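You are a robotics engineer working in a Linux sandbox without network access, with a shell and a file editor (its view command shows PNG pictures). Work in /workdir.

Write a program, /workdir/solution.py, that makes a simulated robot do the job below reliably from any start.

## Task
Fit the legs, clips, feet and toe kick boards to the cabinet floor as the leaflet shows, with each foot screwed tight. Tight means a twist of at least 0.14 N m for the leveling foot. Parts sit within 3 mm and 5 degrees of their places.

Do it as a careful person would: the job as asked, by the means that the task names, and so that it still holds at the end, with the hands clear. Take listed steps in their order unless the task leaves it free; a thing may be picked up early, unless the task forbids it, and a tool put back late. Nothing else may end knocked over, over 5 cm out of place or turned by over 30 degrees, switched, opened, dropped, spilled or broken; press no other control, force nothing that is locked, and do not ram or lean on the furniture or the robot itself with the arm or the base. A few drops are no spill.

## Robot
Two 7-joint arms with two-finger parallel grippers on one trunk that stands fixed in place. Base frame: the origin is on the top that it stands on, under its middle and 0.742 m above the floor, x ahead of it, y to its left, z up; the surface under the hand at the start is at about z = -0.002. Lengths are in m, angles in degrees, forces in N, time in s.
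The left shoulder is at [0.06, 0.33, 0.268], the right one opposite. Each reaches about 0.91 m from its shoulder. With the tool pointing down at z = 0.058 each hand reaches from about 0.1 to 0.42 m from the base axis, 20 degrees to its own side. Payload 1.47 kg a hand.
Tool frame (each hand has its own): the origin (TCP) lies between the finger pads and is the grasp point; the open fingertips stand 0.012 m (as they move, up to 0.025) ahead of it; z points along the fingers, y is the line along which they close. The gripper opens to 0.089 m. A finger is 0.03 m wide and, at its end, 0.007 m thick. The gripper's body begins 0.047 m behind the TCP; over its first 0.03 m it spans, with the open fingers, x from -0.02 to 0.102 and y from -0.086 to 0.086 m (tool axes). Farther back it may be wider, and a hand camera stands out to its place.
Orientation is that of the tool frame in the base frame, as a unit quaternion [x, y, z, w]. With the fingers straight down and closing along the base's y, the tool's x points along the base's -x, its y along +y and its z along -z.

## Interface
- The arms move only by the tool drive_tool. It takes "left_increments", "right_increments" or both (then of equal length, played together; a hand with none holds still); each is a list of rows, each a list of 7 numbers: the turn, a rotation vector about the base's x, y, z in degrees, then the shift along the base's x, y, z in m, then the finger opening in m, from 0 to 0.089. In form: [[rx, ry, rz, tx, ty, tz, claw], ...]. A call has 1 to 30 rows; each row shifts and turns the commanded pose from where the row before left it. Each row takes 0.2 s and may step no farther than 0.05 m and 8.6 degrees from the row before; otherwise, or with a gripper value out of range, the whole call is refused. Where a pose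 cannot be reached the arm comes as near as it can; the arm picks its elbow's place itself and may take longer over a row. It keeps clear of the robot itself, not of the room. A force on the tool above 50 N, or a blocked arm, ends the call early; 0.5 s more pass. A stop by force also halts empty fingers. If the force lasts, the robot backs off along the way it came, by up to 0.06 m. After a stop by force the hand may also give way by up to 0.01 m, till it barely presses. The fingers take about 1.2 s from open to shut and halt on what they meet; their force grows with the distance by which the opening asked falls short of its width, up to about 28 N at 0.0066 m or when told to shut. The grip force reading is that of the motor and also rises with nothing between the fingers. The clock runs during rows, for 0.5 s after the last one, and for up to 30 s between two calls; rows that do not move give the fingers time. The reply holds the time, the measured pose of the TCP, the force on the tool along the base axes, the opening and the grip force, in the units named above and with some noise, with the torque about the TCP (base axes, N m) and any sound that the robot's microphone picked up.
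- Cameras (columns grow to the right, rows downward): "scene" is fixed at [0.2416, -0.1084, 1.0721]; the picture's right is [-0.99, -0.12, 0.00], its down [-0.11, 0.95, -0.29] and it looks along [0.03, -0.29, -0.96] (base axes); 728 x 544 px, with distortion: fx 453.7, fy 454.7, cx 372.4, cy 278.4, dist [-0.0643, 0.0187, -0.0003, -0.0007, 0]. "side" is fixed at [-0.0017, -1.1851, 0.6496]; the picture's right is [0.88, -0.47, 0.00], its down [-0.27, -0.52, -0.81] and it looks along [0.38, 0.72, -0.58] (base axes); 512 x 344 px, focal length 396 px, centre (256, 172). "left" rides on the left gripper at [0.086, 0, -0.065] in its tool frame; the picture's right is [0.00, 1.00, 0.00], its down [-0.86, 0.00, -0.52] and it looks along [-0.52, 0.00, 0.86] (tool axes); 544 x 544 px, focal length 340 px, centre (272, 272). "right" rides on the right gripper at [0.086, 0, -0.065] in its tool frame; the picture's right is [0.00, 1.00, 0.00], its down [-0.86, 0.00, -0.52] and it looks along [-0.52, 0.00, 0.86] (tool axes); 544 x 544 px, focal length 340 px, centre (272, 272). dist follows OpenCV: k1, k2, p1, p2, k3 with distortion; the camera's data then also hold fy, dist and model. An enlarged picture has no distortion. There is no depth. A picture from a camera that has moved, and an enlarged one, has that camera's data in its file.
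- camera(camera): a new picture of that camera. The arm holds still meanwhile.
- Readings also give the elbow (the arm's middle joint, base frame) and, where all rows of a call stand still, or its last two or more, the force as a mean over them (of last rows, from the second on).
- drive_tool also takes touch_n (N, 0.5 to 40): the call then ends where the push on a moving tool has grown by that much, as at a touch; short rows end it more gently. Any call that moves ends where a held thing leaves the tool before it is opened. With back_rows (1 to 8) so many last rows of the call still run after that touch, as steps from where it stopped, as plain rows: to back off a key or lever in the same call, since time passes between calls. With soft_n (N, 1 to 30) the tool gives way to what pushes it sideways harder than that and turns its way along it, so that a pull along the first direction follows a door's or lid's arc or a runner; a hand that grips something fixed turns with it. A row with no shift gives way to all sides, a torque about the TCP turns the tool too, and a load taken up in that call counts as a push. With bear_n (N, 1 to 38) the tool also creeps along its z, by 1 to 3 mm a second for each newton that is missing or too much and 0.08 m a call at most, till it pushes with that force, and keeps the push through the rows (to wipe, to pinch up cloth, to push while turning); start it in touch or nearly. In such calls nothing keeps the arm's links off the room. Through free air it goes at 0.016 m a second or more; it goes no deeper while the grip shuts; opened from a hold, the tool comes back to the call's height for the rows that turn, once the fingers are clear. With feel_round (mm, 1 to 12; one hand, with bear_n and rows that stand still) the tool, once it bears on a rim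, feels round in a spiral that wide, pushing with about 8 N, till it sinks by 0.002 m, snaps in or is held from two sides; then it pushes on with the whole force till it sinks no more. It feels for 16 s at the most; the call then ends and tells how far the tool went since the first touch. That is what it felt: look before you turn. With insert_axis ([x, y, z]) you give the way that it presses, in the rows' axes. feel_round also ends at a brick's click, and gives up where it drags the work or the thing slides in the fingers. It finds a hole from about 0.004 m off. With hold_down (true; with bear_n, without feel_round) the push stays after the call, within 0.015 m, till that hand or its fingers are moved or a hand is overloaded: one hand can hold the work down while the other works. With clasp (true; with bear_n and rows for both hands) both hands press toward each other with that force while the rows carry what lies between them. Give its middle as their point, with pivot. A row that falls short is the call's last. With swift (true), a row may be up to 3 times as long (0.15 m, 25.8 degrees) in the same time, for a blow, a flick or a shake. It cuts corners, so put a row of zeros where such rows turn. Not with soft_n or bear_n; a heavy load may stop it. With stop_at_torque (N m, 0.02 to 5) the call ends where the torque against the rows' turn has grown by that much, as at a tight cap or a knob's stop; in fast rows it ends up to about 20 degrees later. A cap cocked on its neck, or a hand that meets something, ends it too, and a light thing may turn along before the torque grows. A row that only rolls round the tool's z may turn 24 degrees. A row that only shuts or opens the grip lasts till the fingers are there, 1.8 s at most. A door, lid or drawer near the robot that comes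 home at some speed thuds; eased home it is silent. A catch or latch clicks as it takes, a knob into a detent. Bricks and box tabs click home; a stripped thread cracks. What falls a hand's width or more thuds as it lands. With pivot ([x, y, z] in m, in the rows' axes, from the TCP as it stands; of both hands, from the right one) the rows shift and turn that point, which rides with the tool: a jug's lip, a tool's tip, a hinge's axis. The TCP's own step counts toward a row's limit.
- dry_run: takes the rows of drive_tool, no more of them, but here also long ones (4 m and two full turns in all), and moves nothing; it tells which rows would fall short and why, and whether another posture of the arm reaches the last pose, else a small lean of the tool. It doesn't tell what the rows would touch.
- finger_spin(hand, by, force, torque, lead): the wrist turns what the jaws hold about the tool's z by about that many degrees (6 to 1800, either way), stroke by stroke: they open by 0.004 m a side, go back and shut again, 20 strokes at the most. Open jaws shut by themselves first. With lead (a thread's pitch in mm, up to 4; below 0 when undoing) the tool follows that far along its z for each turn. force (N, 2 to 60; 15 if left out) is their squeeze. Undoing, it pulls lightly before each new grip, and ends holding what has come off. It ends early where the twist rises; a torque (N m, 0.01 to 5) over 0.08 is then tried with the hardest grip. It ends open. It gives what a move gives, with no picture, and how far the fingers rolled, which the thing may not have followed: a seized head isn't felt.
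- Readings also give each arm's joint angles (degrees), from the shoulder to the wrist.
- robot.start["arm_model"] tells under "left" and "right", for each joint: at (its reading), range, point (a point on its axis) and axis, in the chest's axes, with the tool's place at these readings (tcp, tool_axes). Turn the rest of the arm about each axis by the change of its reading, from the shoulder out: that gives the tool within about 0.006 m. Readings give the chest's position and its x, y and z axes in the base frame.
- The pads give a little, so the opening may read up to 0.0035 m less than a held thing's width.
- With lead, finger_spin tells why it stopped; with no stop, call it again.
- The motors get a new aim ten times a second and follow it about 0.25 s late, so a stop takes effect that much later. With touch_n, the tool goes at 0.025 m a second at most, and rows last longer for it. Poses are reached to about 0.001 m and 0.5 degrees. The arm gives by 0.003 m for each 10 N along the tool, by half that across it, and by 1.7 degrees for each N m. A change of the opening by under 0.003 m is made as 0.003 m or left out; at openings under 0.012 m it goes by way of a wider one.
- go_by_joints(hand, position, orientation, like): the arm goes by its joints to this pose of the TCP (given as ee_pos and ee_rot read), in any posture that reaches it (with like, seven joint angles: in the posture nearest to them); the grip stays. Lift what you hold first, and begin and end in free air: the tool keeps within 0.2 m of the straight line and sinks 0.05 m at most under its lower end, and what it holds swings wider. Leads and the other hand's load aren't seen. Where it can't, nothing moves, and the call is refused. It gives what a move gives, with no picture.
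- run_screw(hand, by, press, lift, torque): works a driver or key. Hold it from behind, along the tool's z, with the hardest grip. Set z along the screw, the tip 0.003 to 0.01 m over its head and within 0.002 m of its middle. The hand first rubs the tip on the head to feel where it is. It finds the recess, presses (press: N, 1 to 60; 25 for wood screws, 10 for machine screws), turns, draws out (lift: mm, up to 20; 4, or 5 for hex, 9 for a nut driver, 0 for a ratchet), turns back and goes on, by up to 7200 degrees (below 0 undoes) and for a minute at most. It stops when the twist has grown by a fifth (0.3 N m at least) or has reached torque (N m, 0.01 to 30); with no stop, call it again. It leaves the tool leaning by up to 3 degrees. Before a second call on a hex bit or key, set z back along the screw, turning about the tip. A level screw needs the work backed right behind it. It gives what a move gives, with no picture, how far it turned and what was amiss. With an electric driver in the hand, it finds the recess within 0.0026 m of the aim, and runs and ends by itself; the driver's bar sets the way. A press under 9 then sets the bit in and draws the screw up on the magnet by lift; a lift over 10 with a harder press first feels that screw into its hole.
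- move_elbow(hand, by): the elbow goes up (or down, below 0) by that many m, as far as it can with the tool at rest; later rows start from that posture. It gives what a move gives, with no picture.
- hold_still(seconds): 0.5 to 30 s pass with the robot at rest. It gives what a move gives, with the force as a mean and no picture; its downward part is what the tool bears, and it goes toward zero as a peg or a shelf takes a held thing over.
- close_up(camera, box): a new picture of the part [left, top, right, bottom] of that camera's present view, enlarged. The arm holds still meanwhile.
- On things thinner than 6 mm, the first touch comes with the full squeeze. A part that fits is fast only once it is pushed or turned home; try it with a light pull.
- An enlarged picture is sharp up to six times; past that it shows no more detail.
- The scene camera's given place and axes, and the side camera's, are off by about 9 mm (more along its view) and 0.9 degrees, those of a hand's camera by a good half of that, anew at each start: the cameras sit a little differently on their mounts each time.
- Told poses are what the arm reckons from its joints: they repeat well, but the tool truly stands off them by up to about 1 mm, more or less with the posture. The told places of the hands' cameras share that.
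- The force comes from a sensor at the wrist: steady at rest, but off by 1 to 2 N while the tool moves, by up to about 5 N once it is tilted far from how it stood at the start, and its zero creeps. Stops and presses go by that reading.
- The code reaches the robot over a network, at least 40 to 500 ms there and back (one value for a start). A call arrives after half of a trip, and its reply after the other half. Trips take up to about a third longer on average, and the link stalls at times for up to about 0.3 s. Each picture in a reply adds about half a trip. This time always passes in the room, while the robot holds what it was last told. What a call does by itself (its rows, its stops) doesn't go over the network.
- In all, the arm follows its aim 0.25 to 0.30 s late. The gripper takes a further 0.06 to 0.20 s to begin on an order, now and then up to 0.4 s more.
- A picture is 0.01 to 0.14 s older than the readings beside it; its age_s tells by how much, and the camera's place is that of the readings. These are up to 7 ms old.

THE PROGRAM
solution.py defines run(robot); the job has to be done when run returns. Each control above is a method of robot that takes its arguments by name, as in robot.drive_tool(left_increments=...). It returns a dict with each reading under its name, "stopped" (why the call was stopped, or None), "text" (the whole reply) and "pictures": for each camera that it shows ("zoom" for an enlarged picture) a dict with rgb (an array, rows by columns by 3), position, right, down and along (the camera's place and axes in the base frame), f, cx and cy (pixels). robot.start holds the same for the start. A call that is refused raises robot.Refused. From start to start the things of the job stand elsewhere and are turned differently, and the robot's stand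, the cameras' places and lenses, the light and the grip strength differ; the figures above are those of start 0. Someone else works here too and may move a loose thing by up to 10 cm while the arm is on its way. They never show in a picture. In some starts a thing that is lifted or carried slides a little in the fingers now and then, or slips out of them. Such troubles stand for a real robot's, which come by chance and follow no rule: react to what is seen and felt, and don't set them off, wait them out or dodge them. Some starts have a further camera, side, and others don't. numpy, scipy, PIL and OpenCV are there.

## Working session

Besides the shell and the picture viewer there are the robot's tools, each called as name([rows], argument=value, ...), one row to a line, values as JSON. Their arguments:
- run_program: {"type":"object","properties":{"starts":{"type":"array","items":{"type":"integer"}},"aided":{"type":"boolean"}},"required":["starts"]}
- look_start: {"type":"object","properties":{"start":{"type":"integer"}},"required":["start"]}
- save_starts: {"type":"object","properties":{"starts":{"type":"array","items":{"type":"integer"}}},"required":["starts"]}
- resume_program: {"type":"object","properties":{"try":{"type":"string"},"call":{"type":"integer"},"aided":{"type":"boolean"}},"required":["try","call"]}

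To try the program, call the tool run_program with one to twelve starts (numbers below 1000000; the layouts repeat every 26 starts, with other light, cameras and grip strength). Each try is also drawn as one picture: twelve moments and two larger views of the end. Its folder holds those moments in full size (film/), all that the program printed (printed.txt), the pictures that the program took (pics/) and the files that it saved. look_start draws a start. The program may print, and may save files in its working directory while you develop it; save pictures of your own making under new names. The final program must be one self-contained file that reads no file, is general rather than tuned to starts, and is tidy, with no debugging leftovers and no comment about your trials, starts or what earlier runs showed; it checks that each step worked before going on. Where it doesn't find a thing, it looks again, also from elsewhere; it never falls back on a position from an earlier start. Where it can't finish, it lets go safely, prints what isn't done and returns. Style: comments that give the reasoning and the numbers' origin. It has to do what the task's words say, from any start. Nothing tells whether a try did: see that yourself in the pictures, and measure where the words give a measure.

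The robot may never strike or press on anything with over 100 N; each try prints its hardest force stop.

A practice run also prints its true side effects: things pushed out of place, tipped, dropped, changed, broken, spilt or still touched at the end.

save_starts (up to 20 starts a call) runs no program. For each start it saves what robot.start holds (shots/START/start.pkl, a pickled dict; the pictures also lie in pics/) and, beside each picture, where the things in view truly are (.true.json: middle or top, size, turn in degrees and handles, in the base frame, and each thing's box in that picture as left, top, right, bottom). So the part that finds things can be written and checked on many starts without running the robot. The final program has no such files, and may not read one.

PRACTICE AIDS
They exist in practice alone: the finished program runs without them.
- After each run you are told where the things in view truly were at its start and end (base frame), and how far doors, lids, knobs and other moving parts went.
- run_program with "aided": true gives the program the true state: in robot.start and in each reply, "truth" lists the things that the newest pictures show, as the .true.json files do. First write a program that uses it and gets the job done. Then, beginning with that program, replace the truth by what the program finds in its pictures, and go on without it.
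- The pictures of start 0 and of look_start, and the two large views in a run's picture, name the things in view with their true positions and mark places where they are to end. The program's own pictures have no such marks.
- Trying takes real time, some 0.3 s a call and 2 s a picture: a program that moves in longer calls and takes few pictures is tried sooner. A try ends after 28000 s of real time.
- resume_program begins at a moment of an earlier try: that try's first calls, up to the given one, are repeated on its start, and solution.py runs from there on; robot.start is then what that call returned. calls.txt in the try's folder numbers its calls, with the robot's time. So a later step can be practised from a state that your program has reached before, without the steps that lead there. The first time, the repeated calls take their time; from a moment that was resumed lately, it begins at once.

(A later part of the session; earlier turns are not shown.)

```bash
cd /workdir && cat src/70_grips.py src/90_job.py
```

```text
# ---------------------------------------------------------------- choosing grips

GAPE = 16.0  # The fingers come down this much wider than the thing.


class Grip(namedtuple('Grip', 'tool width fits')):
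    """The tool's pose in a thing's frame and the width between the pads. A grip that `fits` is
    good for fitting the thing, the others only for setting it down where it is easier to take."""

    def balls(self):
        return np.vstack([hand_balls(self.width), hand_balls(self.width + GAPE)])


def grip_at(point, yaw, lean, beyond, width, fits, aside=0):
    """A grip with the fingertips `beyond` a point of the thing and `aside` from it."""
    return Grip(shift(*point) @ down(yaw, lean) @ shift(aside, 0, beyond - fingertip(width)),
                width, fits)


def both(*sizes):
    return [sign * size for size in sizes for sign in ((1, -1) if size else (1,))]


def clip_grips():
    """A leaning finger stays back so far that its corner, 15 mm off its middle, is 2.4 mm above
    the table. Only pads beside the middle of the square can push a clip down without cocking it."""
    for aside, lean, (x, yaw, width), side in itertools.product(
            both(0, 10, 18), both(0, 15, 25, 35, 45), ((0, 0, 40.2), (10.4, 90, 60.9)), (0, 180)):
        beyond = (4.6 - 15 * abs(np.sin(np.radians(lean)))) / np.cos(np.radians(lean))
        # The pad's low corner has to lie well on the side face, or on the tip of the eye.
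        off = abs(aside - 0.3 * lean)
        if off < (11 if yaw else 19):
            yield grip_at(apply(shift(x, 0, 7) @ turn('z', yaw + side), np.array([aside, 0, 0]))[0],
                          yaw + side, lean, beyond, width, not yaw and off < 5)


# The handiest come first. Leaning grips get at things close to an arm's foot and at things that
# lie on their side.
GRIPS = {
    LEG: [grip_at((0, 0, 74), 0, lean, 24, 30, True) for lean in both(0, 20, 35, 50)]
    + [grip_at((0, 0, 58), 0, lean, beyond, 30, True) for beyond in (1.5, -4) for lean in both(45)]
    + [grip_at((0, 0, 42), 0, lean, 11, 30, False) for lean in both(90)],
    CLIP: list(clip_grips()),
    FOOT: [grip_at((0, 0, 29), 0, lean, 4.5, 43.8, abs(lean) < 40, aside)
           for aside in both(0, 7) for lean in both(0, 15, 30, 51, 70, 90, 105, 120, 140)],
    BOARD: [grip_at((x, 0, 85), yaw, lean, 24, 12, True)
            for x in both(0, 25, 50, 75, 100) for lean in both(0, 15, 30) for yaw in (0, 180)],
    FLOOR: [grip_at(place[:3, 3] + [0, 0, 9], yaw, 0, 5, 42, False)
            for place in SOCKETS[:2] for yaw in (0, 90, 180, 270)]}

# How the tool gets to a thing: the thing's pose (one of those that look alike), the posture high
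# above it, that at the grip, and how far apart the two are.
Approach = namedtuple('Approach', 'pose high low rise')
Plan = namedtuple('Plan', 'thing arm grip goal')


class Planner:
    def __init__(self, scene, mover, watcher):
        self.mover, self.scene, self.watcher = mover, scene, watcher

    def approaches(self, arm, thing, pose, grip):
        """The ways straight down to a thing at this pose, those with most room for the hand first."""
        poses = pose @ turn('z', np.arange(0, 360, 360 / thing.kind.spins))
        tools, balls = poses @ grip.tool, grip.balls()
        # The fingers close about level, and the tool is at most 60 degrees off straight down.
        poses = poses[(np.abs(tools[:, 2, 1]) < 0.14) & (tools[:, 2, 2] < -0.5)]
        if not len(poses):
            return
        centres = apply(poses @ grip.tool, balls[:, :3])
        room = clearance(centres, balls[:, 3], self.scene.blocks(thing))
        roomiest = np.argsort(-np.minimum(room, 20) - clearance(centres, balls[:, 3], COLUMNS) / 4)
        obstacles = self.scene.obstacles(thing)
        for pose in poses[roomiest[room[roomiest] >= HAND_ROOM]]:
            for rise in 140, 90:  # The first lifts a thing over all others.
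                tool = pose @ grip.tool
                found = self.mover.reach(arm, [shift(z=rise) @ tool, tool], balls, obstacles)
                if found:
                    yield Approach(pose, found[0][0], found[0][-1], rise)
                    break

    def stroke(self, arm, foot, approach):
        return self.mover.roll_room(arm, approach.low, -1, GRIPS[FOOT][0].balls(),
                                    self.scene.obstacles(foot))

    def approach(self, arm, thing, pose, grip):
        """The best way down; to a foot on its thread, the one that leaves the longest stroke."""
        ways = self.approaches(arm, thing, pose, grip)
        if thing.kind is FOOT and thing.seat is not None:
            return max(ways, key=lambda way: self.stroke(arm, thing, way), default=None)
        return next(ways, None)

    def over(self, seat):
        """Just above a seat, so that the parts that form it are no obstacle to the fingertips."""
        return shift(z=3) @ self.scene.floor.pose @ seat

    def takes(self, thing, pose, grips):
        """The arms and grips with which a thing can be taken."""
        arms = sorted(self.mover.arms, key=lambda arm: max(
            norm(arm.shoulder - each[:3, 3]) for each in (pose, self.scene.floor.pose)))
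        pairs = sorted(((arm, grip) for grip in grips for arm in arms),
                       key=lambda pair: thing.tries.count((pair[0], id(pair[1]))) // 2)
        return ((arm, grip) for arm, grip in pairs if self.approach(arm, thing, pose, grip))

    def regrip(self, thing):
        """A plan for gripping a part in its seat. A foot is screwed by rolling the tool, so it has
        to be held along its axis."""
        grips = [grip for grip in GRIPS[thing.kind] if grip.fits]
        for arm, grip in self.takes(thing, thing.pose, grips[:1] if thing.kind is FOOT else grips):
            return Plan(thing, arm, grip, thing.seat)
        return None

    def direct(self, thing, pose=None):
        """A plan that brings a thing from its pose, or this one, straight to a free seat."""
        pose = thing.pose if pose is None else pose
        for arm, grip in self.takes(thing, pose, [each for each in GRIPS[thing.kind] if each.fits]):
            # Each arm leaves the other one the seats that are nearest to it.
            other = self.mover.other(arm).shoulder
            for seat in sorted(self.scene.free_seats(thing.kind),
                               key=lambda seat: -norm(self.over(seat)[:3, 3] - other)):
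                if self.approach(arm, thing, self.over(seat), grip):
                    return Plan(thing, arm, grip, seat)
        return None

    def spots(self, thing):
        """Places of bare mat to set a thing down on, the roomiest first."""
        points = self.watcher.mat_points(thing.kind.size / 2 + 10)
        room = np.min([block.distance(points) for block in self.scene.blocks(thing)]
                      + [norm(points[:, :2] - arm.shoulder[:2], axis=1) - 130
                         for arm in self.mover.arms], 0) - thing.kind.size / 2
        away = norm(points - self.scene.floor.middle(), axis=1)
        chosen = []
        for i in np.argsort(away / 8 - np.minimum(room, 100)):
            if room[i] > 25 and all(norm(points[i] - each) > 60 for each in chosen):
                chosen.append(points[i])
                yield shift(*points[i])

    def resting_place(self, arm):
        """Where to put a held thing down: as it lay before, on bare mat or else where it lay."""
        thing = arm.held
        rest = max(thing.kind.layings, key=lambda rest: rest[2, :3] @ thing.pose[2, :3])
        for spot, yaw in itertools.product(itertools.islice(self.spots(thing), 6), range(0, 360, 45)):
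            goal = spot @ turn('z', yaw) @ rest
            if self.approach(arm, thing, goal, arm.grip):
                return goal
        return thing.pose

    def detour(self, thing):
        """A plan that sets a thing down where it can be fitted from, or at least more upright."""
        kind = thing.kind
        takes = list(itertools.islice(self.takes(thing, thing.pose, GRIPS[kind]), 6))
        spots = list(itertools.islice(self.spots(thing), 10)) if takes else []
        fallback = None
        for rest, spot, yaw in itertools.product(kind.layings, spots, range(0, 360, 45)):
            goal = spot @ turn('z', yaw) @ rest
            for arm, grip in takes:
                if self.approach(arm, thing, goal, grip):
                    if self.direct(thing, goal):
                        return Plan(thing, arm, grip, goal)
                    if goal[2, 2] > thing.pose[2, 2] + 0.3:
                        fallback = fallback or Plan(thing, arm, grip, goal)
                    break
        return fallback

    def roomier_floor(self):
        """A plan that slides the cabinet floor away from an arm's foot, or None if it has room.
        The hand can turn freely only from 165 mm off an arm's axis; 40 mm is still in place."""
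        floor = self.scene.floor
        seats = np.array([seat[:3, 3] for seat in SEATS[LEG] + SEATS[BOARD]])

        def cramp(pose):
            nearest = min(norm(apply(pose, seats)[:, :2] - arm.shoulder[:2], axis=1).min()
                          for arm in self.mover.arms)
            return max(165 - nearest, 0) + apart(pose, floor.pose) / 10

        def gap(pose):
            return clearance(apply(pose, FLOOR.skin)[None], np.zeros(len(FLOOR.skin)),
                             self.scene.blocks(floor))[0]

        goals = [shift(*way * far) @ floor.pose for far in (10, 20, 30, 40)
                 for way in turn('z', np.arange(0, 360, 15))[:, :3, 0]]
        for goal in sorted(goals, key=cramp):
            if cramp(goal) > cramp(floor.pose) - 3:
                return None
            if gap(goal) > min(gap(floor.pose), 8):
                for arm, grip in self.takes(floor, floor.pose, GRIPS[FLOOR]):
                    if self.approach(arm, floor, goal, grip):
                        return Plan(floor, arm, grip, goal)
        return None
# ---------------------------------------------------------------- the job

PATIENCE = 20  # So many setbacks are put right before the job is given up.


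class Job:
    """The order of the work, and what to do when a step goes wrong."""

    def __init__(self, robot):
        self.scene = Scene()
        self.mover = Mover(robot, self.scene)
        self.watcher = Watcher(self.scene, self.mover)
        self.planner = Planner(self.scene, self.mover, self.watcher)
        self.fitter = Fitter(self.scene, self.mover, self.watcher, self.planner)
        self.surveyed = False

    def advance(self, kind):
        """Does the next step for one kind of part; False if none is left."""
        scene, planner, fitter = self.scene, self.planner, self.fitter
        started = [thing for thing in scene.all(kind)
                   if thing.seat is not None and not thing.home and len(thing.tries) < 3]
        if not started and not scene.free_seats(kind):
            return False
        for things, make_plan, carry_out in ((started, planner.regrip, fitter.finish),
                                             (scene.loose(kind), planner.direct, fitter.fit_part),
                                             (scene.loose(kind), planner.detour, fitter.move_aside)):
            for plan in filter(None, map(make_plan, things)):
                carry_out(plan)
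                return True
        raise Setback(f'no {kind.name} can be found and reached')

    def work(self):
        if not self.surveyed:
            self.watcher.survey()
            self.surveyed = True
            plan = self.planner.roomier_floor()
            if plan:
                self.fitter.slide_floor(plan)
        while any(map(self.advance, SEATS)):
            pass
        self.watcher.look_again(self.scene.floor.middle())
        if any(map(self.advance, SEATS)):
            raise Setback('the last look showed that more was to be done')

    def free_hands(self):
        """Opens each hand or sets down what it carries, and lifts it clear of the work."""
        for arm in self.mover.arms:
            if not arm.held and not arm.opening:
                self.fitter.let_go(arm)
            self.mover.lift_clear(arm)
            if arm.held:
                self.fitter.set_down(arm, self.planner.resting_place(arm))

    def run(self):
        trouble = None
        for _ in range(PATIENCE):
            try:
                self.free_hands()
                if self.surveyed:
                    self.watcher.look_again(trouble)
                self.work()
                break
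            except Setback as setback:
                print(f'Setback: {setback}.')
                trouble = np.r_[self.mover.busy.tool[:2, 3], self.scene.table]
        try:
            self.free_hands()
            for arm in self.mover.arms:
                self.mover.park(arm)
        except Setback as setback:
            print(f'The arms are not parked: {setback}.')
        self.report()

    def report(self):
        missing = {kind.name: kind.count - sum(thing.home for thing in self.scene.all(kind))
                   for kind in SEATS}
        undone = [f'{name} ({count} of them)' for name, count in missing.items() if count]
        print(f'Not done: {", ".join(undone)}.' if undone else 'All parts are fitted.')


def run(robot):
    Job(robot).run()
```

```bash
cd /workdir && cat src/80_fitting.py
```

```text
# ---------------------------------------------------------------- handling and fitting

GIVE = 0.45  # The arm and the pads yield by this many mm for each newton along the tool.
# How far past the mouth a light push has to bring a part; one that sits on the rim stays at 0.
CAUGHT = {LEG: 4.0, CLIP: 1.8, FOOT: 5.0, BOARD: 1.8}
THREAD, PITCH = 12.0, 3.0  # A foot goes down its thread by this much in all, and in one turn.
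TIGHT = 0.22  # N m: half as much again as the task asks, and less than turns the whole work.


class Fitter:
    """Takes parts, sets them down and fits them."""

    def __init__(self, scene, mover, watcher, planner):
        self.scene, self.mover, self.watcher, self.planner = scene, mover, watcher, planner

    def come_above(self, arm, thing, pose, grip):
        approach = self.planner.approach(arm, thing, pose, grip)
        if not approach:
            raise Setback(f'the hand has no room at the {thing.kind.name}')
        self.mover.travel(arm, approach.high)
        return approach

    def lower(self, arm, *tools):
        """Moves through air that ought to be free, slowly enough to stop at a touch."""
        if self.mover.drive(arm, *tools, pace=5, touch_n=5):
            raise Setback('the hand met something on its way down')
        if apart(arm.tool, tools[-1]) > 3.5:
            raise Setback('the arm fell short of its aim')

    def close_on(self, arm, thing, grip):
        self.mover.fingers(arm, 0)
        if not -4.5 < arm.width - grip.width < 2:  # The pads give by up to 3.5 mm.
            raise Setback(f'the fingers shut to {arm.width:.0f} mm on a {thing.kind.name}')

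    def check_place(self, thing, views):
        planned = thing.pose
        if not self.scene.confirm(thing, views) or apart(thing.pose, planned) > 8:
            raise Setback(f'a {thing.kind.name} is not where it was')

    def take_hold(self, arm, thing, grip):
        """Looks at a thing from high above and from close by, and grips it where it is now."""
        thing.tries.append((arm, id(grip)))
        if abs(arm.opening - grip.width - GAPE) > 3:
            self.mover.fingers(arm, grip.width + GAPE)
        approach = self.come_above(arm, thing, thing.pose, grip)
        spin = inv(thing.pose) @ approach.pose
        views = []
        for close in False, True:
            views.append(self.watcher.picture(arm))
            if thing.seat is not None:
                self.check_place(self.scene.floor, views)
            self.check_place(thing, views)
            tool = thing.pose @ spin @ grip.tool
            tips = apply(tool, hand_balls(arm.opening)[:, :3])[:, 2].min()
            over = shift(z=apply(thing.pose, thing.kind.skin)[:, 2].max() - tips + 14) @ tool
            self.lower(arm, over, *[tool] * close)
        self.close_on(arm, thing, grip)
        arm.grip = grip
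        return approach._replace(pose=thing.pose @ spin)

    def pick(self, arm, thing, grip):
        approach = self.take_hold(arm, thing, grip)
        arm.held, thing.pose = thing, approach.pose
        self.mover.rise(arm, approach.rise, pace=18)

    def let_go(self, arm):
        """Takes the load off the arm, so that it doesn't spring forward, and opens the fingers."""
        if arm.force[2] > 4:
            self.mover.rise(arm, GIVE * (arm.force[2] - 2), pace=4)
        arm.held = None
        self.mover.fingers(arm, min(arm.width + GAPE, WIDEST))

    def check_hold(self, arm, view):
        """Measures how the held thing lies between the pads; returns how far it has slid."""
        kind, before = arm.held.kind, arm.tool @ inv(arm.grip.tool)
        pads = arm.tool @ shift(z=fingertip(arm.width) - 10)

        def fitted(start, play, reaches, doubt):
            pose = fit(kind, start, [view], (), play, reaches, frame=pads)
            return edge_match(kind, pose, [view], ()) / doubt, pose

        # The more a fit may move, the better it matches by chance, so the more it is doubted.
        free = (3, 0.3, 3, 0.01, 5, 0.01), (8, 6, 4, 2, 1, 1)
        options = [fitted(before, (0.2, 0.2, 0.05, 0.01, 0.01, 0.01), (2, 1, 1), 1),
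                   fitted(before, *free, 1.05)]
        options += [fitted(shift(z=-slid) @ pads @ turn('y', swung) @ inv(pads) @ before, *free, 1.2)
                    for slid in (0, 12, 24, 36) for swung in both(0, 15, 30)]
        score, pose = max(options, key=first)
        if score < CONVINCING:
            raise Setback(f'it is not clear how the {kind.name} lies in the fingers')
        arm.grip = arm.grip._replace(tool=inv(pose) @ arm.tool)
        return norm(apply(pose, kind.skin) - apply(before, kind.skin), axis=1).max()

    def carry_above(self, arm, pose):
        """Brings the held thing high over a pose. Returns the approach and the view from there."""
        for _ in range(3):
            approach = self.come_above(arm, arm.held, pose, arm.grip)
            view = self.watcher.picture(arm)
            if self.check_hold(arm, view) < 4:
                return approach, view
        raise Setback(f'a {arm.held.kind.name} keeps sliding in the fingers')

    def set_down(self, arm, goal):
        """Lowers the held thing onto the table, till it is felt to bear."""
        thing = arm.held
        approach = self.come_above(arm, thing, goal, arm.grip)
        tool = approach.pose @ arm.grip.tool
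        if not self.mover.drive(arm, shift(z=8) @ tool, pace=5, touch_n=4):
            self.mover.drive(arm, shift(z=-4) @ tool, pace=1.5, touch_n=2.5)
        thing.pose = approach.pose
        self.let_go(arm)
        self.mover.drive(arm, shift(z=approach.rise) @ tool)

    def aim(self, arm, seat):
        """Brings the held part close over a seat. Returns the approach and the part's pose there.
        Part and cabinet floor are measured in one picture, so the errors of camera and arm cancel."""
        floor = self.scene.floor
        approach, view = self.carry_above(arm, self.planner.over(seat))
        spun = seat @ inv(self.planner.over(seat)) @ approach.pose
        self.check_place(floor, [view])
        self.lower(arm, floor.pose @ spun @ shift(z=ENTRY[arm.held.kind] + 28) @ arm.grip.tool)
        view = self.watcher.picture(arm)
        if self.check_hold(arm, view) > 8:
            raise Setback(f'a {arm.held.kind.name} slid in the fingers')
        self.check_place(floor, [view])
        return approach, floor.pose @ spun

    def hook_on(self, arm, mouth):
        """A clip has no chamfer and only 0.6 mm of play a side, less than the arm can aim. So it is
        tilted, and its low corner is hooked over the leg's; the leg is loose and leans along.
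        Returns the pose of the leg's top, with its height as felt."""
        def tool(corner, out, up, tilt):
            return (mouth @ turn('z', corner) @ shift(out, 0, up) @ turn('y', tilt)
                    @ turn('z', -corner) @ arm.grip.tool)

        corner = max((45, 135, 225, 315),
                     key=lambda corner: self.mover.room_to(arm, tool(corner, 3.5, 12, 8)))
        self.lower(arm, tool(corner, 3.5, 9, 8))
        if not self.mover.drive(arm, tool(corner, 3.5, -6, 8), pace=1, touch_n=2):
            raise Setback('no leg was felt under a clip')
        # Tilted by 8 degrees, it touches with its middle 0.4 mm and its corner 3.5 mm below the top.
        mouth = shift(z=arm.tool[2, 3] - tool(corner, 3.5, -0.4, 8)[2, 3]) @ mouth
        self.mover.drive(arm, tool(corner, 3.5, 0.8, 8), tool(corner, -2.5, 0.8, 8),
                         tool(corner, -2.5, -1.8, 0), pace=1.5, swing=2)
        return mouth

    def set_in(self, arm, place):
        """Starts the held part into its place, and feels that it has caught."""
        kind, mover = arm.held.kind, self.mover
        mouth = place @ shift(z=ENTRY[kind])
        if kind is CLIP:
            mouth = self.hook_on(arm, mouth)
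        else:
            # A board's lower edge passes the eyes with 2 mm to spare, so it comes from outside.
            way = [shift(0, -4, 26), shift(0, -4, 8)] * (kind is BOARD) + [shift(z=5)]
            self.lower(arm, *[mouth @ step @ arm.grip.tool for step in way])
        rim = mouth @ arm.grip.tool
        mover.drive(arm, shift(z=-12) @ rim, pace=1, touch_n=8)
        if rim[2, 3] - arm.tool[2, 3] < CAUGHT[kind]:
            mover.drive(arm, arm.tool, bear_n=12, feel_round=4, insert_axis=[0, 0, -1])
        if rim[2, 3] - arm.tool[2, 3] < CAUGHT[kind]:
            raise Setback(f'a {kind.name} did not go in')

    def push_home(self, arm, thing, place):
        """Pushes a gripped part down till it stops. The motors' lag adds 10 N to the first push and
        3 N to the slower second one, so both stay under the robot's stop at 50 N."""
        for force, pace in (26, 3), (38, 1):
            seated = place @ arm.grip.tool
            self.mover.drive(arm, shift(z=-3 - GIVE * force) @ seated, pace=pace, touch_n=force)
            thing.home = arm.tool[2, 3] - seated[2, 3] < 2.5
            if thing.home:
                break

    def screw_home(self, arm, foot):
        """Turns a gripped foot down its thread, stroke by stroke, and tightens it."""
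        mover, grip = self.mover, arm.grip
        balls, obstacles = grip.balls(), self.scene.obstacles(foot)
        axis, zero = foot.pose[:2, 3], arm.torque[2]
        # A quick stroke would overrun the seat and swing the whole work round, so the last 2 mm
        # are turned slowly.
        quick = (min(self.scene.height(foot), THREAD) - 2) / PITCH * 360
        while quick > -900:
            stroke = mover.roll_room(arm, arm.joints, -1, balls, obstacles)
            if stroke < 20:
                raise Setback('the hand has no room to turn a foot')
            fast = np.clip(quick, 0, stroke)
            if (mover.roll(arm, -fast, swing=20, bear_n=3, stop_at_torque=0.1)
                    or mover.roll(arm, fast - stroke, swing=2, bear_n=6, stop_at_torque=0.07)):
                for _ in range(12):
                    foot.home = arm.torque[2] - zero > TIGHT
                    if foot.home:
                        return
                    mover.roll(arm, -1, swing=0.5, bear_n=8)
            quick -= stroke
            self.let_go(arm)
            mover.roll(arm, mover.roll_room(arm, arm.joints, 1, balls, obstacles), swing=23)
            mover.drive(arm, shift(*axis, arm.tool[2, 3]) @ down(heading(arm.tool)))
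            self.close_on(arm, foot, grip)
        raise Setback('a foot turns without getting tight')

    def leave(self, arm, thing, approach):
        """Lets go of a part in its seat, and sees from above that it stays there."""
        self.let_go(arm)
        self.mover.rise(arm, arm.frames(approach.high)[0, 6, 2, 3] - arm.tool[2, 3])
        views = [self.watcher.picture(arm)]
        self.check_place(self.scene.floor, views)
        if not self.scene.confirm(thing, views):
            raise Setback(f'a {thing.kind.name} is not seen in its place')

    def fit_part(self, plan):
        """Takes a part to its seat. A foot is left standing on its thread, to be gripped afresh."""
        thing, arm = plan.thing, plan.arm
        self.pick(arm, thing, plan.grip)
        approach, place = self.aim(arm, plan.goal)
        self.set_in(arm, place)
        thing.seat, thing.pose, thing.tries, arm.held = plan.goal, place, [], None
        if thing.kind is not FOOT:
            self.push_home(arm, thing, place)
        self.leave(arm, thing, approach)

    def finish(self, plan):
        """Grips a part that is started into its seat, and brings it home."""
        thing, arm = plan.thing, plan.arm
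        approach = self.take_hold(arm, thing, plan.grip)
        if thing.kind is FOOT:
            self.screw_home(arm, thing)
        else:
            self.push_home(arm, thing, shift(z=-self.scene.height(thing)) @ approach.pose)
        self.leave(arm, thing, approach)

    def move_aside(self, plan):
        self.pick(plan.arm, plan.thing, plan.grip)
        self.carry_above(plan.arm, plan.goal)
        self.set_down(plan.arm, plan.goal)

    def slide_floor(self, plan):
        floor, arm = plan.thing, plan.arm
        slide = plan.goal @ inv(floor.pose)
        approach = self.take_hold(arm, floor, plan.grip)
        gripped = arm.tool
        self.mover.drive(arm, slide @ gripped, pace=4, touch_n=15)  # It slides at about 4 N.
        self.scene.move(floor, shift(*step_to(gripped, arm.tool)[:2]) @ floor.pose)
        self.let_go(arm)
        self.mover.rise(arm, approach.rise)
```

```bash
cd /workdir && cat src/45_scene.py src/60_looking.py
```

```text
# ---------------------------------------------------------------- what is where

# What stands on the table at the robot's own place, sized from pictures: the camera pole with
# its foot and bracket, and each arm's flange and cable plug.
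FIXTURES = [cylinder(104, -20, 48, -5), box(185, 56, -20, 104, -30),
            cylinder(46, 0, 1000).at(shift(-8, 0, 100) @ turn('y', -11.7))]
FIXTURES += [block for y in (-330, 330)
             for block in (cylinder(128, -20, 25, 60, y), box(70, 70, -20, 110, -5, y))]

WORK_AREA = (-70, -950), (560, 560)  # As far as the arms reach with the tool down.
FRONT_AREA = (400, -950), (800, 900)  # Behind the work, where the leaflets are propped up.
CONVINCING = 0.3  # Real things match by 0.4 to 0.8, chance likenesses by less than this.
ON_TABLE = 1, 1, 0, 0, 0, 1  # In which of the six ways a thing on the table can be off.


class Scene:
    """The things on the table, as last seen."""

    def __init__(self):
        self.things = []
        self.table = 0.0
        self.floor = None
        self.unseen = [box(600, 2400, 0, 275, 740)]  # Room for leaflets, till they are found.

    def all(self, kind):
        return [thing for thing in self.things if thing.kind is kind]

    def loose(self, kind):
        return [thing for thing in self.all(kind) if thing.seat is None]

    def free_seats(self, kind):
        return [seat for seat in SEATS[kind]
                if not any(thing.seat is seat for thing in self.things)]

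    def blocks(self, *without):
        return FIXTURES + self.unseen + [block for thing in self.things if thing not in without
                                         for block in thing.blocks()]

    def obstacles(self, *without):
        return self.blocks(*without) + [box(3000, 3000, -99, self.table - 1)]

    def skyline(self, *without, top=np.inf):
        """What long moves avoid: also the height of a board all over, since things get moved."""
        return self.blocks(*without) + [box(3000, 3000, -99, min(self.table + 100, top))]

    def height(self, thing):
        """How far a part that is set in stands above its seat."""
        return thing.pose[2, 3] - self.floor.pose[2, 3] - thing.seat[2, 3]

    def move(self, thing, pose):
        for fitted in self.things if thing is self.floor else ():
            if fitted.seat is not None:
                fitted.pose = pose @ inv(thing.pose) @ fitted.pose
        thing.pose = pose

    def confirm(self, thing, views):
        """Whether the views show a thing about where it was; if so, its pose is updated."""
        kind, blocks = thing.kind, self.blocks(thing)
        if thing.seat is None:
            score, pose = settle(kind, thing.pose, views, blocks)
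        else:
            score, pose = settle_over(kind, self.floor.pose @ thing.seat, views, blocks)
        if score > CONVINCING:
            self.move(thing, pose)
            thing.home = thing.home and self.height(thing) < 4.5  # Heights are seen to 2 mm.
        return score > CONVINCING

    def in_sight(self, thing, views):
        """Whether two of the views are near enough to a thing, and would show most of its top."""
        tops = thing.kind.tops(thing.kind.colour, thing.pose, thing.pose[:3, 3] + ABOVE)
        return sum(view.sees(tops, self.blocks(thing)).mean() > 0.6
                   for view in views if apart(view.pose(), thing.pose) < 600) > 1

    def refresh(self, views, area):
        """Drops what the views ought to show and don't, and searches for all that is missing."""
        floor = self.floor
        if not self.confirm(floor, views) and self.in_sight(floor, views):
            for pose in next(guesses(FLOOR, views, [], self.table, square(floor.middle(), 150)))[:1]:
                score, pose = settle(FLOOR, pose, views, FIXTURES)
                if score > CONVINCING:
                    self.move(floor, pose @ turn('z', 180 * (pose[:, 0] @ floor.pose[:, 0] < 0)))
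        for thing in list(self.things):
            if (thing.kind not in (FLOOR, LEAFLET) and self.in_sight(thing, views)
                    and not self.confirm(thing, views)):
                self.things.remove(thing)
        for kind in SEATS:
            for seat in self.free_seats(kind):
                thing = Thing(kind, floor.pose @ seat)
                thing.seat = seat
                if len(self.all(kind)) < kind.count and self.confirm(thing, views):
                    self.things.append(thing)
        for kind in BOARD, STAND, HOLDER, LEG, CLIP, FOOT:
            self.search(kind, views, area)
        for kind in SEATS:
            self.search(kind, views, square(floor.middle(), 160), level=18)

    def complete(self):
        return all(len(self.all(kind)) == kind.count for kind in SEATS)

    def taken(self, kind, pose):
        """Whether a known thing is already where this one would be."""
        tops = kind.tops(kind.colour, pose, pose[:3, 3] + ABOVE)
        alike = [block for thing in self.all(kind) for block in thing.blocks()]
        return (np.mean(clearance(tops[:, None], np.zeros(1), self.blocks()) < 2) > 0.3
                or np.mean(clearance(apply(pose, kind.skin)[:, None], np.zeros(1), alike) < 1) > 0.05)

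    def search(self, kind, views, area, level=0):
        """Adds the things of a kind that the views show and that aren't known yet."""
        missing = kind.count - len(self.all(kind))
        found = []
        for poses in guesses(kind, views, self.things, self.table + level, area) if missing else ():
            poses = [pose for pose in poses if not self.taken(kind, pose)][:15]
            poses.sort(key=lambda pose: -match(kind, pose, views, self.blocks(), rough=True))
            for pose in poses[:missing + 2]:
                best = settle(kind, pose, views, self.blocks())
                for twin in kind.twins if best[0] > CONVINCING / 2 else ():
                    best = max(best, settle(kind, best[1] @ twin, views, self.blocks()), key=first)
                found.append(best)
        for score, pose in sorted(found, key=first, reverse=True):
            if (score > CONVINCING and len(self.all(kind)) < kind.count
                    and not self.taken(kind, pose)):
                self.things.append(Thing(kind, pose))
        if 0 < kind.count - len(self.all(kind)) < missing:
            self.search(kind, views, area, level)  # Clear finds may have crowded out faint ones.


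def settle(kind, pose, views, blocks):
    """From a rough pose on the table to the best one near it; returns its match first."""
    reaches = kind.grain * np.array([2, 1.5, 1, 0.5, 0.3])
    pose = fit(kind, pose, views, blocks, 3 * np.array(ON_TABLE) + 0.003, reaches)
    score = match(kind, pose, views, blocks)
    if kind in SEATS and score > CONVINCING / 2 and len(views) > 2:
        # A part may lean on something. With three more ways to fit it always matches a bit better.
        leaning = fit(kind, pose, views, blocks, [3] * 6, reaches[1:])
        better = match(kind, leaning, views, blocks)
        if better > 1.15 * score:
            return better, leaning
    return score, pose


def settle_over(kind, seated, views, blocks):
    """The same for a part in its seat, or anywhere on the straight way into it."""
    pose = max((seated @ shift(z=height) for height in range(0, ENTRY[kind], 4)),
               key=lambda pose: match(kind, pose, views, blocks, rough=True))
    pose = fit(kind, pose, views, blocks, (0.3, 0.3, 1, 0.003, 0.003, 1), (5, 3, 2, 1, 1))
    return match(kind, pose, views, blocks), pose


def square(point, half):
    return point[:2] - half, point[:2] + half
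# ---------------------------------------------------------------- looking

# Places for the hand cameras (x, y, z) with the tool's yaw and lean. Between them they show all
# that the arms can reach from at least three sides, also behind boards and beside the arms' feet.
STATIONS = {
    'right': [(110, -660, 430, -90, 20), (330, -770, 450, -130, 20), (320, -610, 420, 170, 20),
              (540, -640, 520, -100, 20), (520, -380, 520, -20, 20), (320, -460, 420, 0, 15),
              (320, -290, 420, 70, 20), (320, -120, 420, 150, 20), (170, -90, 430, 90, 15)],
    'left': [(300, 450, 450, 20, 20), (500, 270, 520, 90, 20), (330, 200, 420, 0, 15),
             (170, 90, 430, -90, 15), (320, 40, 420, -170, 20), (480, -40, 520, -90, 20),
             (290, -200, 430, -10, 20)]}


class Watcher:
    """Keeps the scene up to date. Only the hand cameras are used: they show finer detail than the
    fixed ones, and their errors can be measured by turning them."""

    def __init__(self, scene, mover):
        self.mover, self.scene = mover, scene
        self.cameras = {arm: Camera(mover.robot.start['pictures'][arm.name], arm.tool)
                        for arm in mover.arms}
        self.overview, self.covers = [], []  # The survey's views, and the parts that lay in them.

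    def picture(self, arm):
        picture = self.mover.call('camera', camera=arm.name)['pictures'][arm.name]
        return View(picture, self.cameras[arm],
                    np.vstack([each.balls() for each in self.mover.arms]))

    def visit(self, arm, tools):
        """The views with the tool at those of these poses that it can get to."""
        views = []
        for tool in tools:
            found = self.mover.reach(arm, [tool], arm.load(), self.scene.skyline(arm.held))
            if found:
                self.mover.travel(arm, found[0][0])
                views.append(self.picture(arm))
        return views

    def sweep(self):
        """Views of the whole table."""
        views = []
        for arm in self.mover.arms[::-1]:
            back = shift(*-self.cameras[arm].mount[:3, 3])
            views += self.visit(arm, [shift(x, y, z) @ down(yaw, lean) @ back
                                      for x, y, z, yaw, lean in STATIONS[arm.name]])
        return views

    def mat_points(self, margin):
        """Points of the work mat with this much more of it all round. What the survey showed in
        another colour, and isn't a part, may be tape or someone else's."""
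        points = np.dstack(np.mgrid[40:560:10, -950:560:10, 0:1]) + [0, 0, self.scene.table]
        flat = points.reshape(-1, 3)
        mat = sum(view.likeness('mat', view.project(points)[0]).ravel() * view.sees(flat)
                  for view in self.overview) > 1.5
        mat |= clearance(flat[:, None], np.zeros(1), self.covers) < 20
        depth = distance_transform_edt(np.pad(mat.reshape(points.shape[:2]), 1), 10)[1:-1, 1:-1]
        return points[depth > margin]

    def around(self, arm, point, distance, count):
        """Views of a point from up to `count` sides that differ as much as they can."""
        # The point comes above the picture's middle, where the fingers don't hide it.
        ahead = apply(self.cameras[arm].mount, distance * np.array([0, -0.25, 1]))[0]
        options = []
        for lean, yaw in itertools.product((0, -20), range(0, 360, 30)):
            tool = shift(*point) @ down(yaw, lean) @ shift(*-ahead)
            found = self.mover.reach(arm, [tool], arm.load(), self.scene.skyline(arm.held))
            if found and found[1] > TRAVEL_ROOM / 2:
                options.append((found[0][0, 6], tool))
        chosen = options[:1]
        while len(chosen) < min(count, len(options)):
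            chosen.append(max(options, key=lambda option: min(
                norm(step_to(option[1], tool)[3:]) for _, tool in chosen)))
        chosen.sort(key=first, reverse=bool(arm.joints[6] > 0))
        return self.visit(arm, [tool for _, tool in chosen])

    def look_again(self, point):
        """Looks round a point and then, if a part is still missing, at the whole table."""
        views = []
        for arm in sorted(self.mover.arms, key=lambda arm: norm(arm.tool[:3, 3] - point)):
            if len(views) < 3:
                views += self.around(arm, point, 400, 4)
        if views:
            self.scene.refresh(views, square(point, 260))
        if not self.scene.complete():
            self.scene.refresh(views + self.sweep(), WORK_AREA)

    def feel_table(self):
        """The table's height, from a touch on the bare middle of the 18 mm cabinet floor."""
        floor = self.scene.floor
        for arm, yaw in itertools.product(self.mover.arms, range(0, 360, 30)):
            tool = floor.pose @ shift(z=18 + fingertip(0)) @ down(yaw)
            found = self.mover.reach(arm, [shift(z=140) @ tool, shift(z=18) @ tool], hand_balls(0),
                                     self.scene.obstacles())
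            if found and found[1] > TRAVEL_ROOM / 2:
                self.mover.travel(arm, found[0][0])
                arm.opening = 0
                self.mover.drive(arm, shift(z=18) @ tool, pace=15)
                if not self.mover.rise(arm, -36, pace=2, touch_n=3):
                    raise Setback('the cabinet floor was not felt where it was seen')
                height = arm.tool[2, 3] - fingertip(0) - 18
                self.mover.rise(arm, 140)
                self.mover.fingers(arm, WIDEST)
                return height
        raise Setback('the cabinet floor is out of reach')

    def calibrate(self, views, height_play):
        """Fits the cabinet floor and both cameras' errors at once: no other errors make one pose
        agree with views from all sides."""
        floor = self.scene.floor
        floor.pose = fit(FLOOR, floor.pose, views, FIXTURES, (20, 20, height_play, 0.003, 0.003, 5),
                         (16, 12, 8, 5, 3, 2, 1, 1), cameras=list(self.cameras.values()))
        self.scene.table = floor.pose[2, 3]

    def survey(self):
        """Finds the cabinet floor, the cameras' errors, the table's height and all the things."""
        scene = self.scene
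        views = self.sweep()
        rough = next(guesses(FLOOR, views, [], scene.table, WORK_AREA))
        if not rough:
            raise Setback('the cabinet floor is not to be seen')
        scene.floor = Thing(FLOOR, rough[0])
        scene.things = [scene.floor]
        self.calibrate(views, 0.003)
        for arm in self.mover.arms[::-1]:
            views += self.around(arm, scene.floor.middle(), 290, 4)
        # A camera that sits higher on the hand looks just like a lower table; a touch tells which.
        scene.floor.pose[2, 3] = self.feel_table()
        self.calibrate(views, 0.003)
        if match(FLOOR, scene.floor.pose, views, FIXTURES) < CONVINCING:
            raise Setback('the views of the cabinet floor do not agree')
        for view in views:
            view.mark_robot()
        scene.unseen = []
        scene.search(LEAFLET, views, FRONT_AREA)
        scene.unseen = [box(600, 800, 0, 275, 740, 860)]  # Their row goes on out of sight.
        for kind in BOARD, STAND, HOLDER, LEG, CLIP, FOOT:
            scene.search(kind, views, WORK_AREA)
        self.overview = views
        self.covers = [block for kind in SEATS for part in scene.all(kind) for block in part.blocks()]
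```

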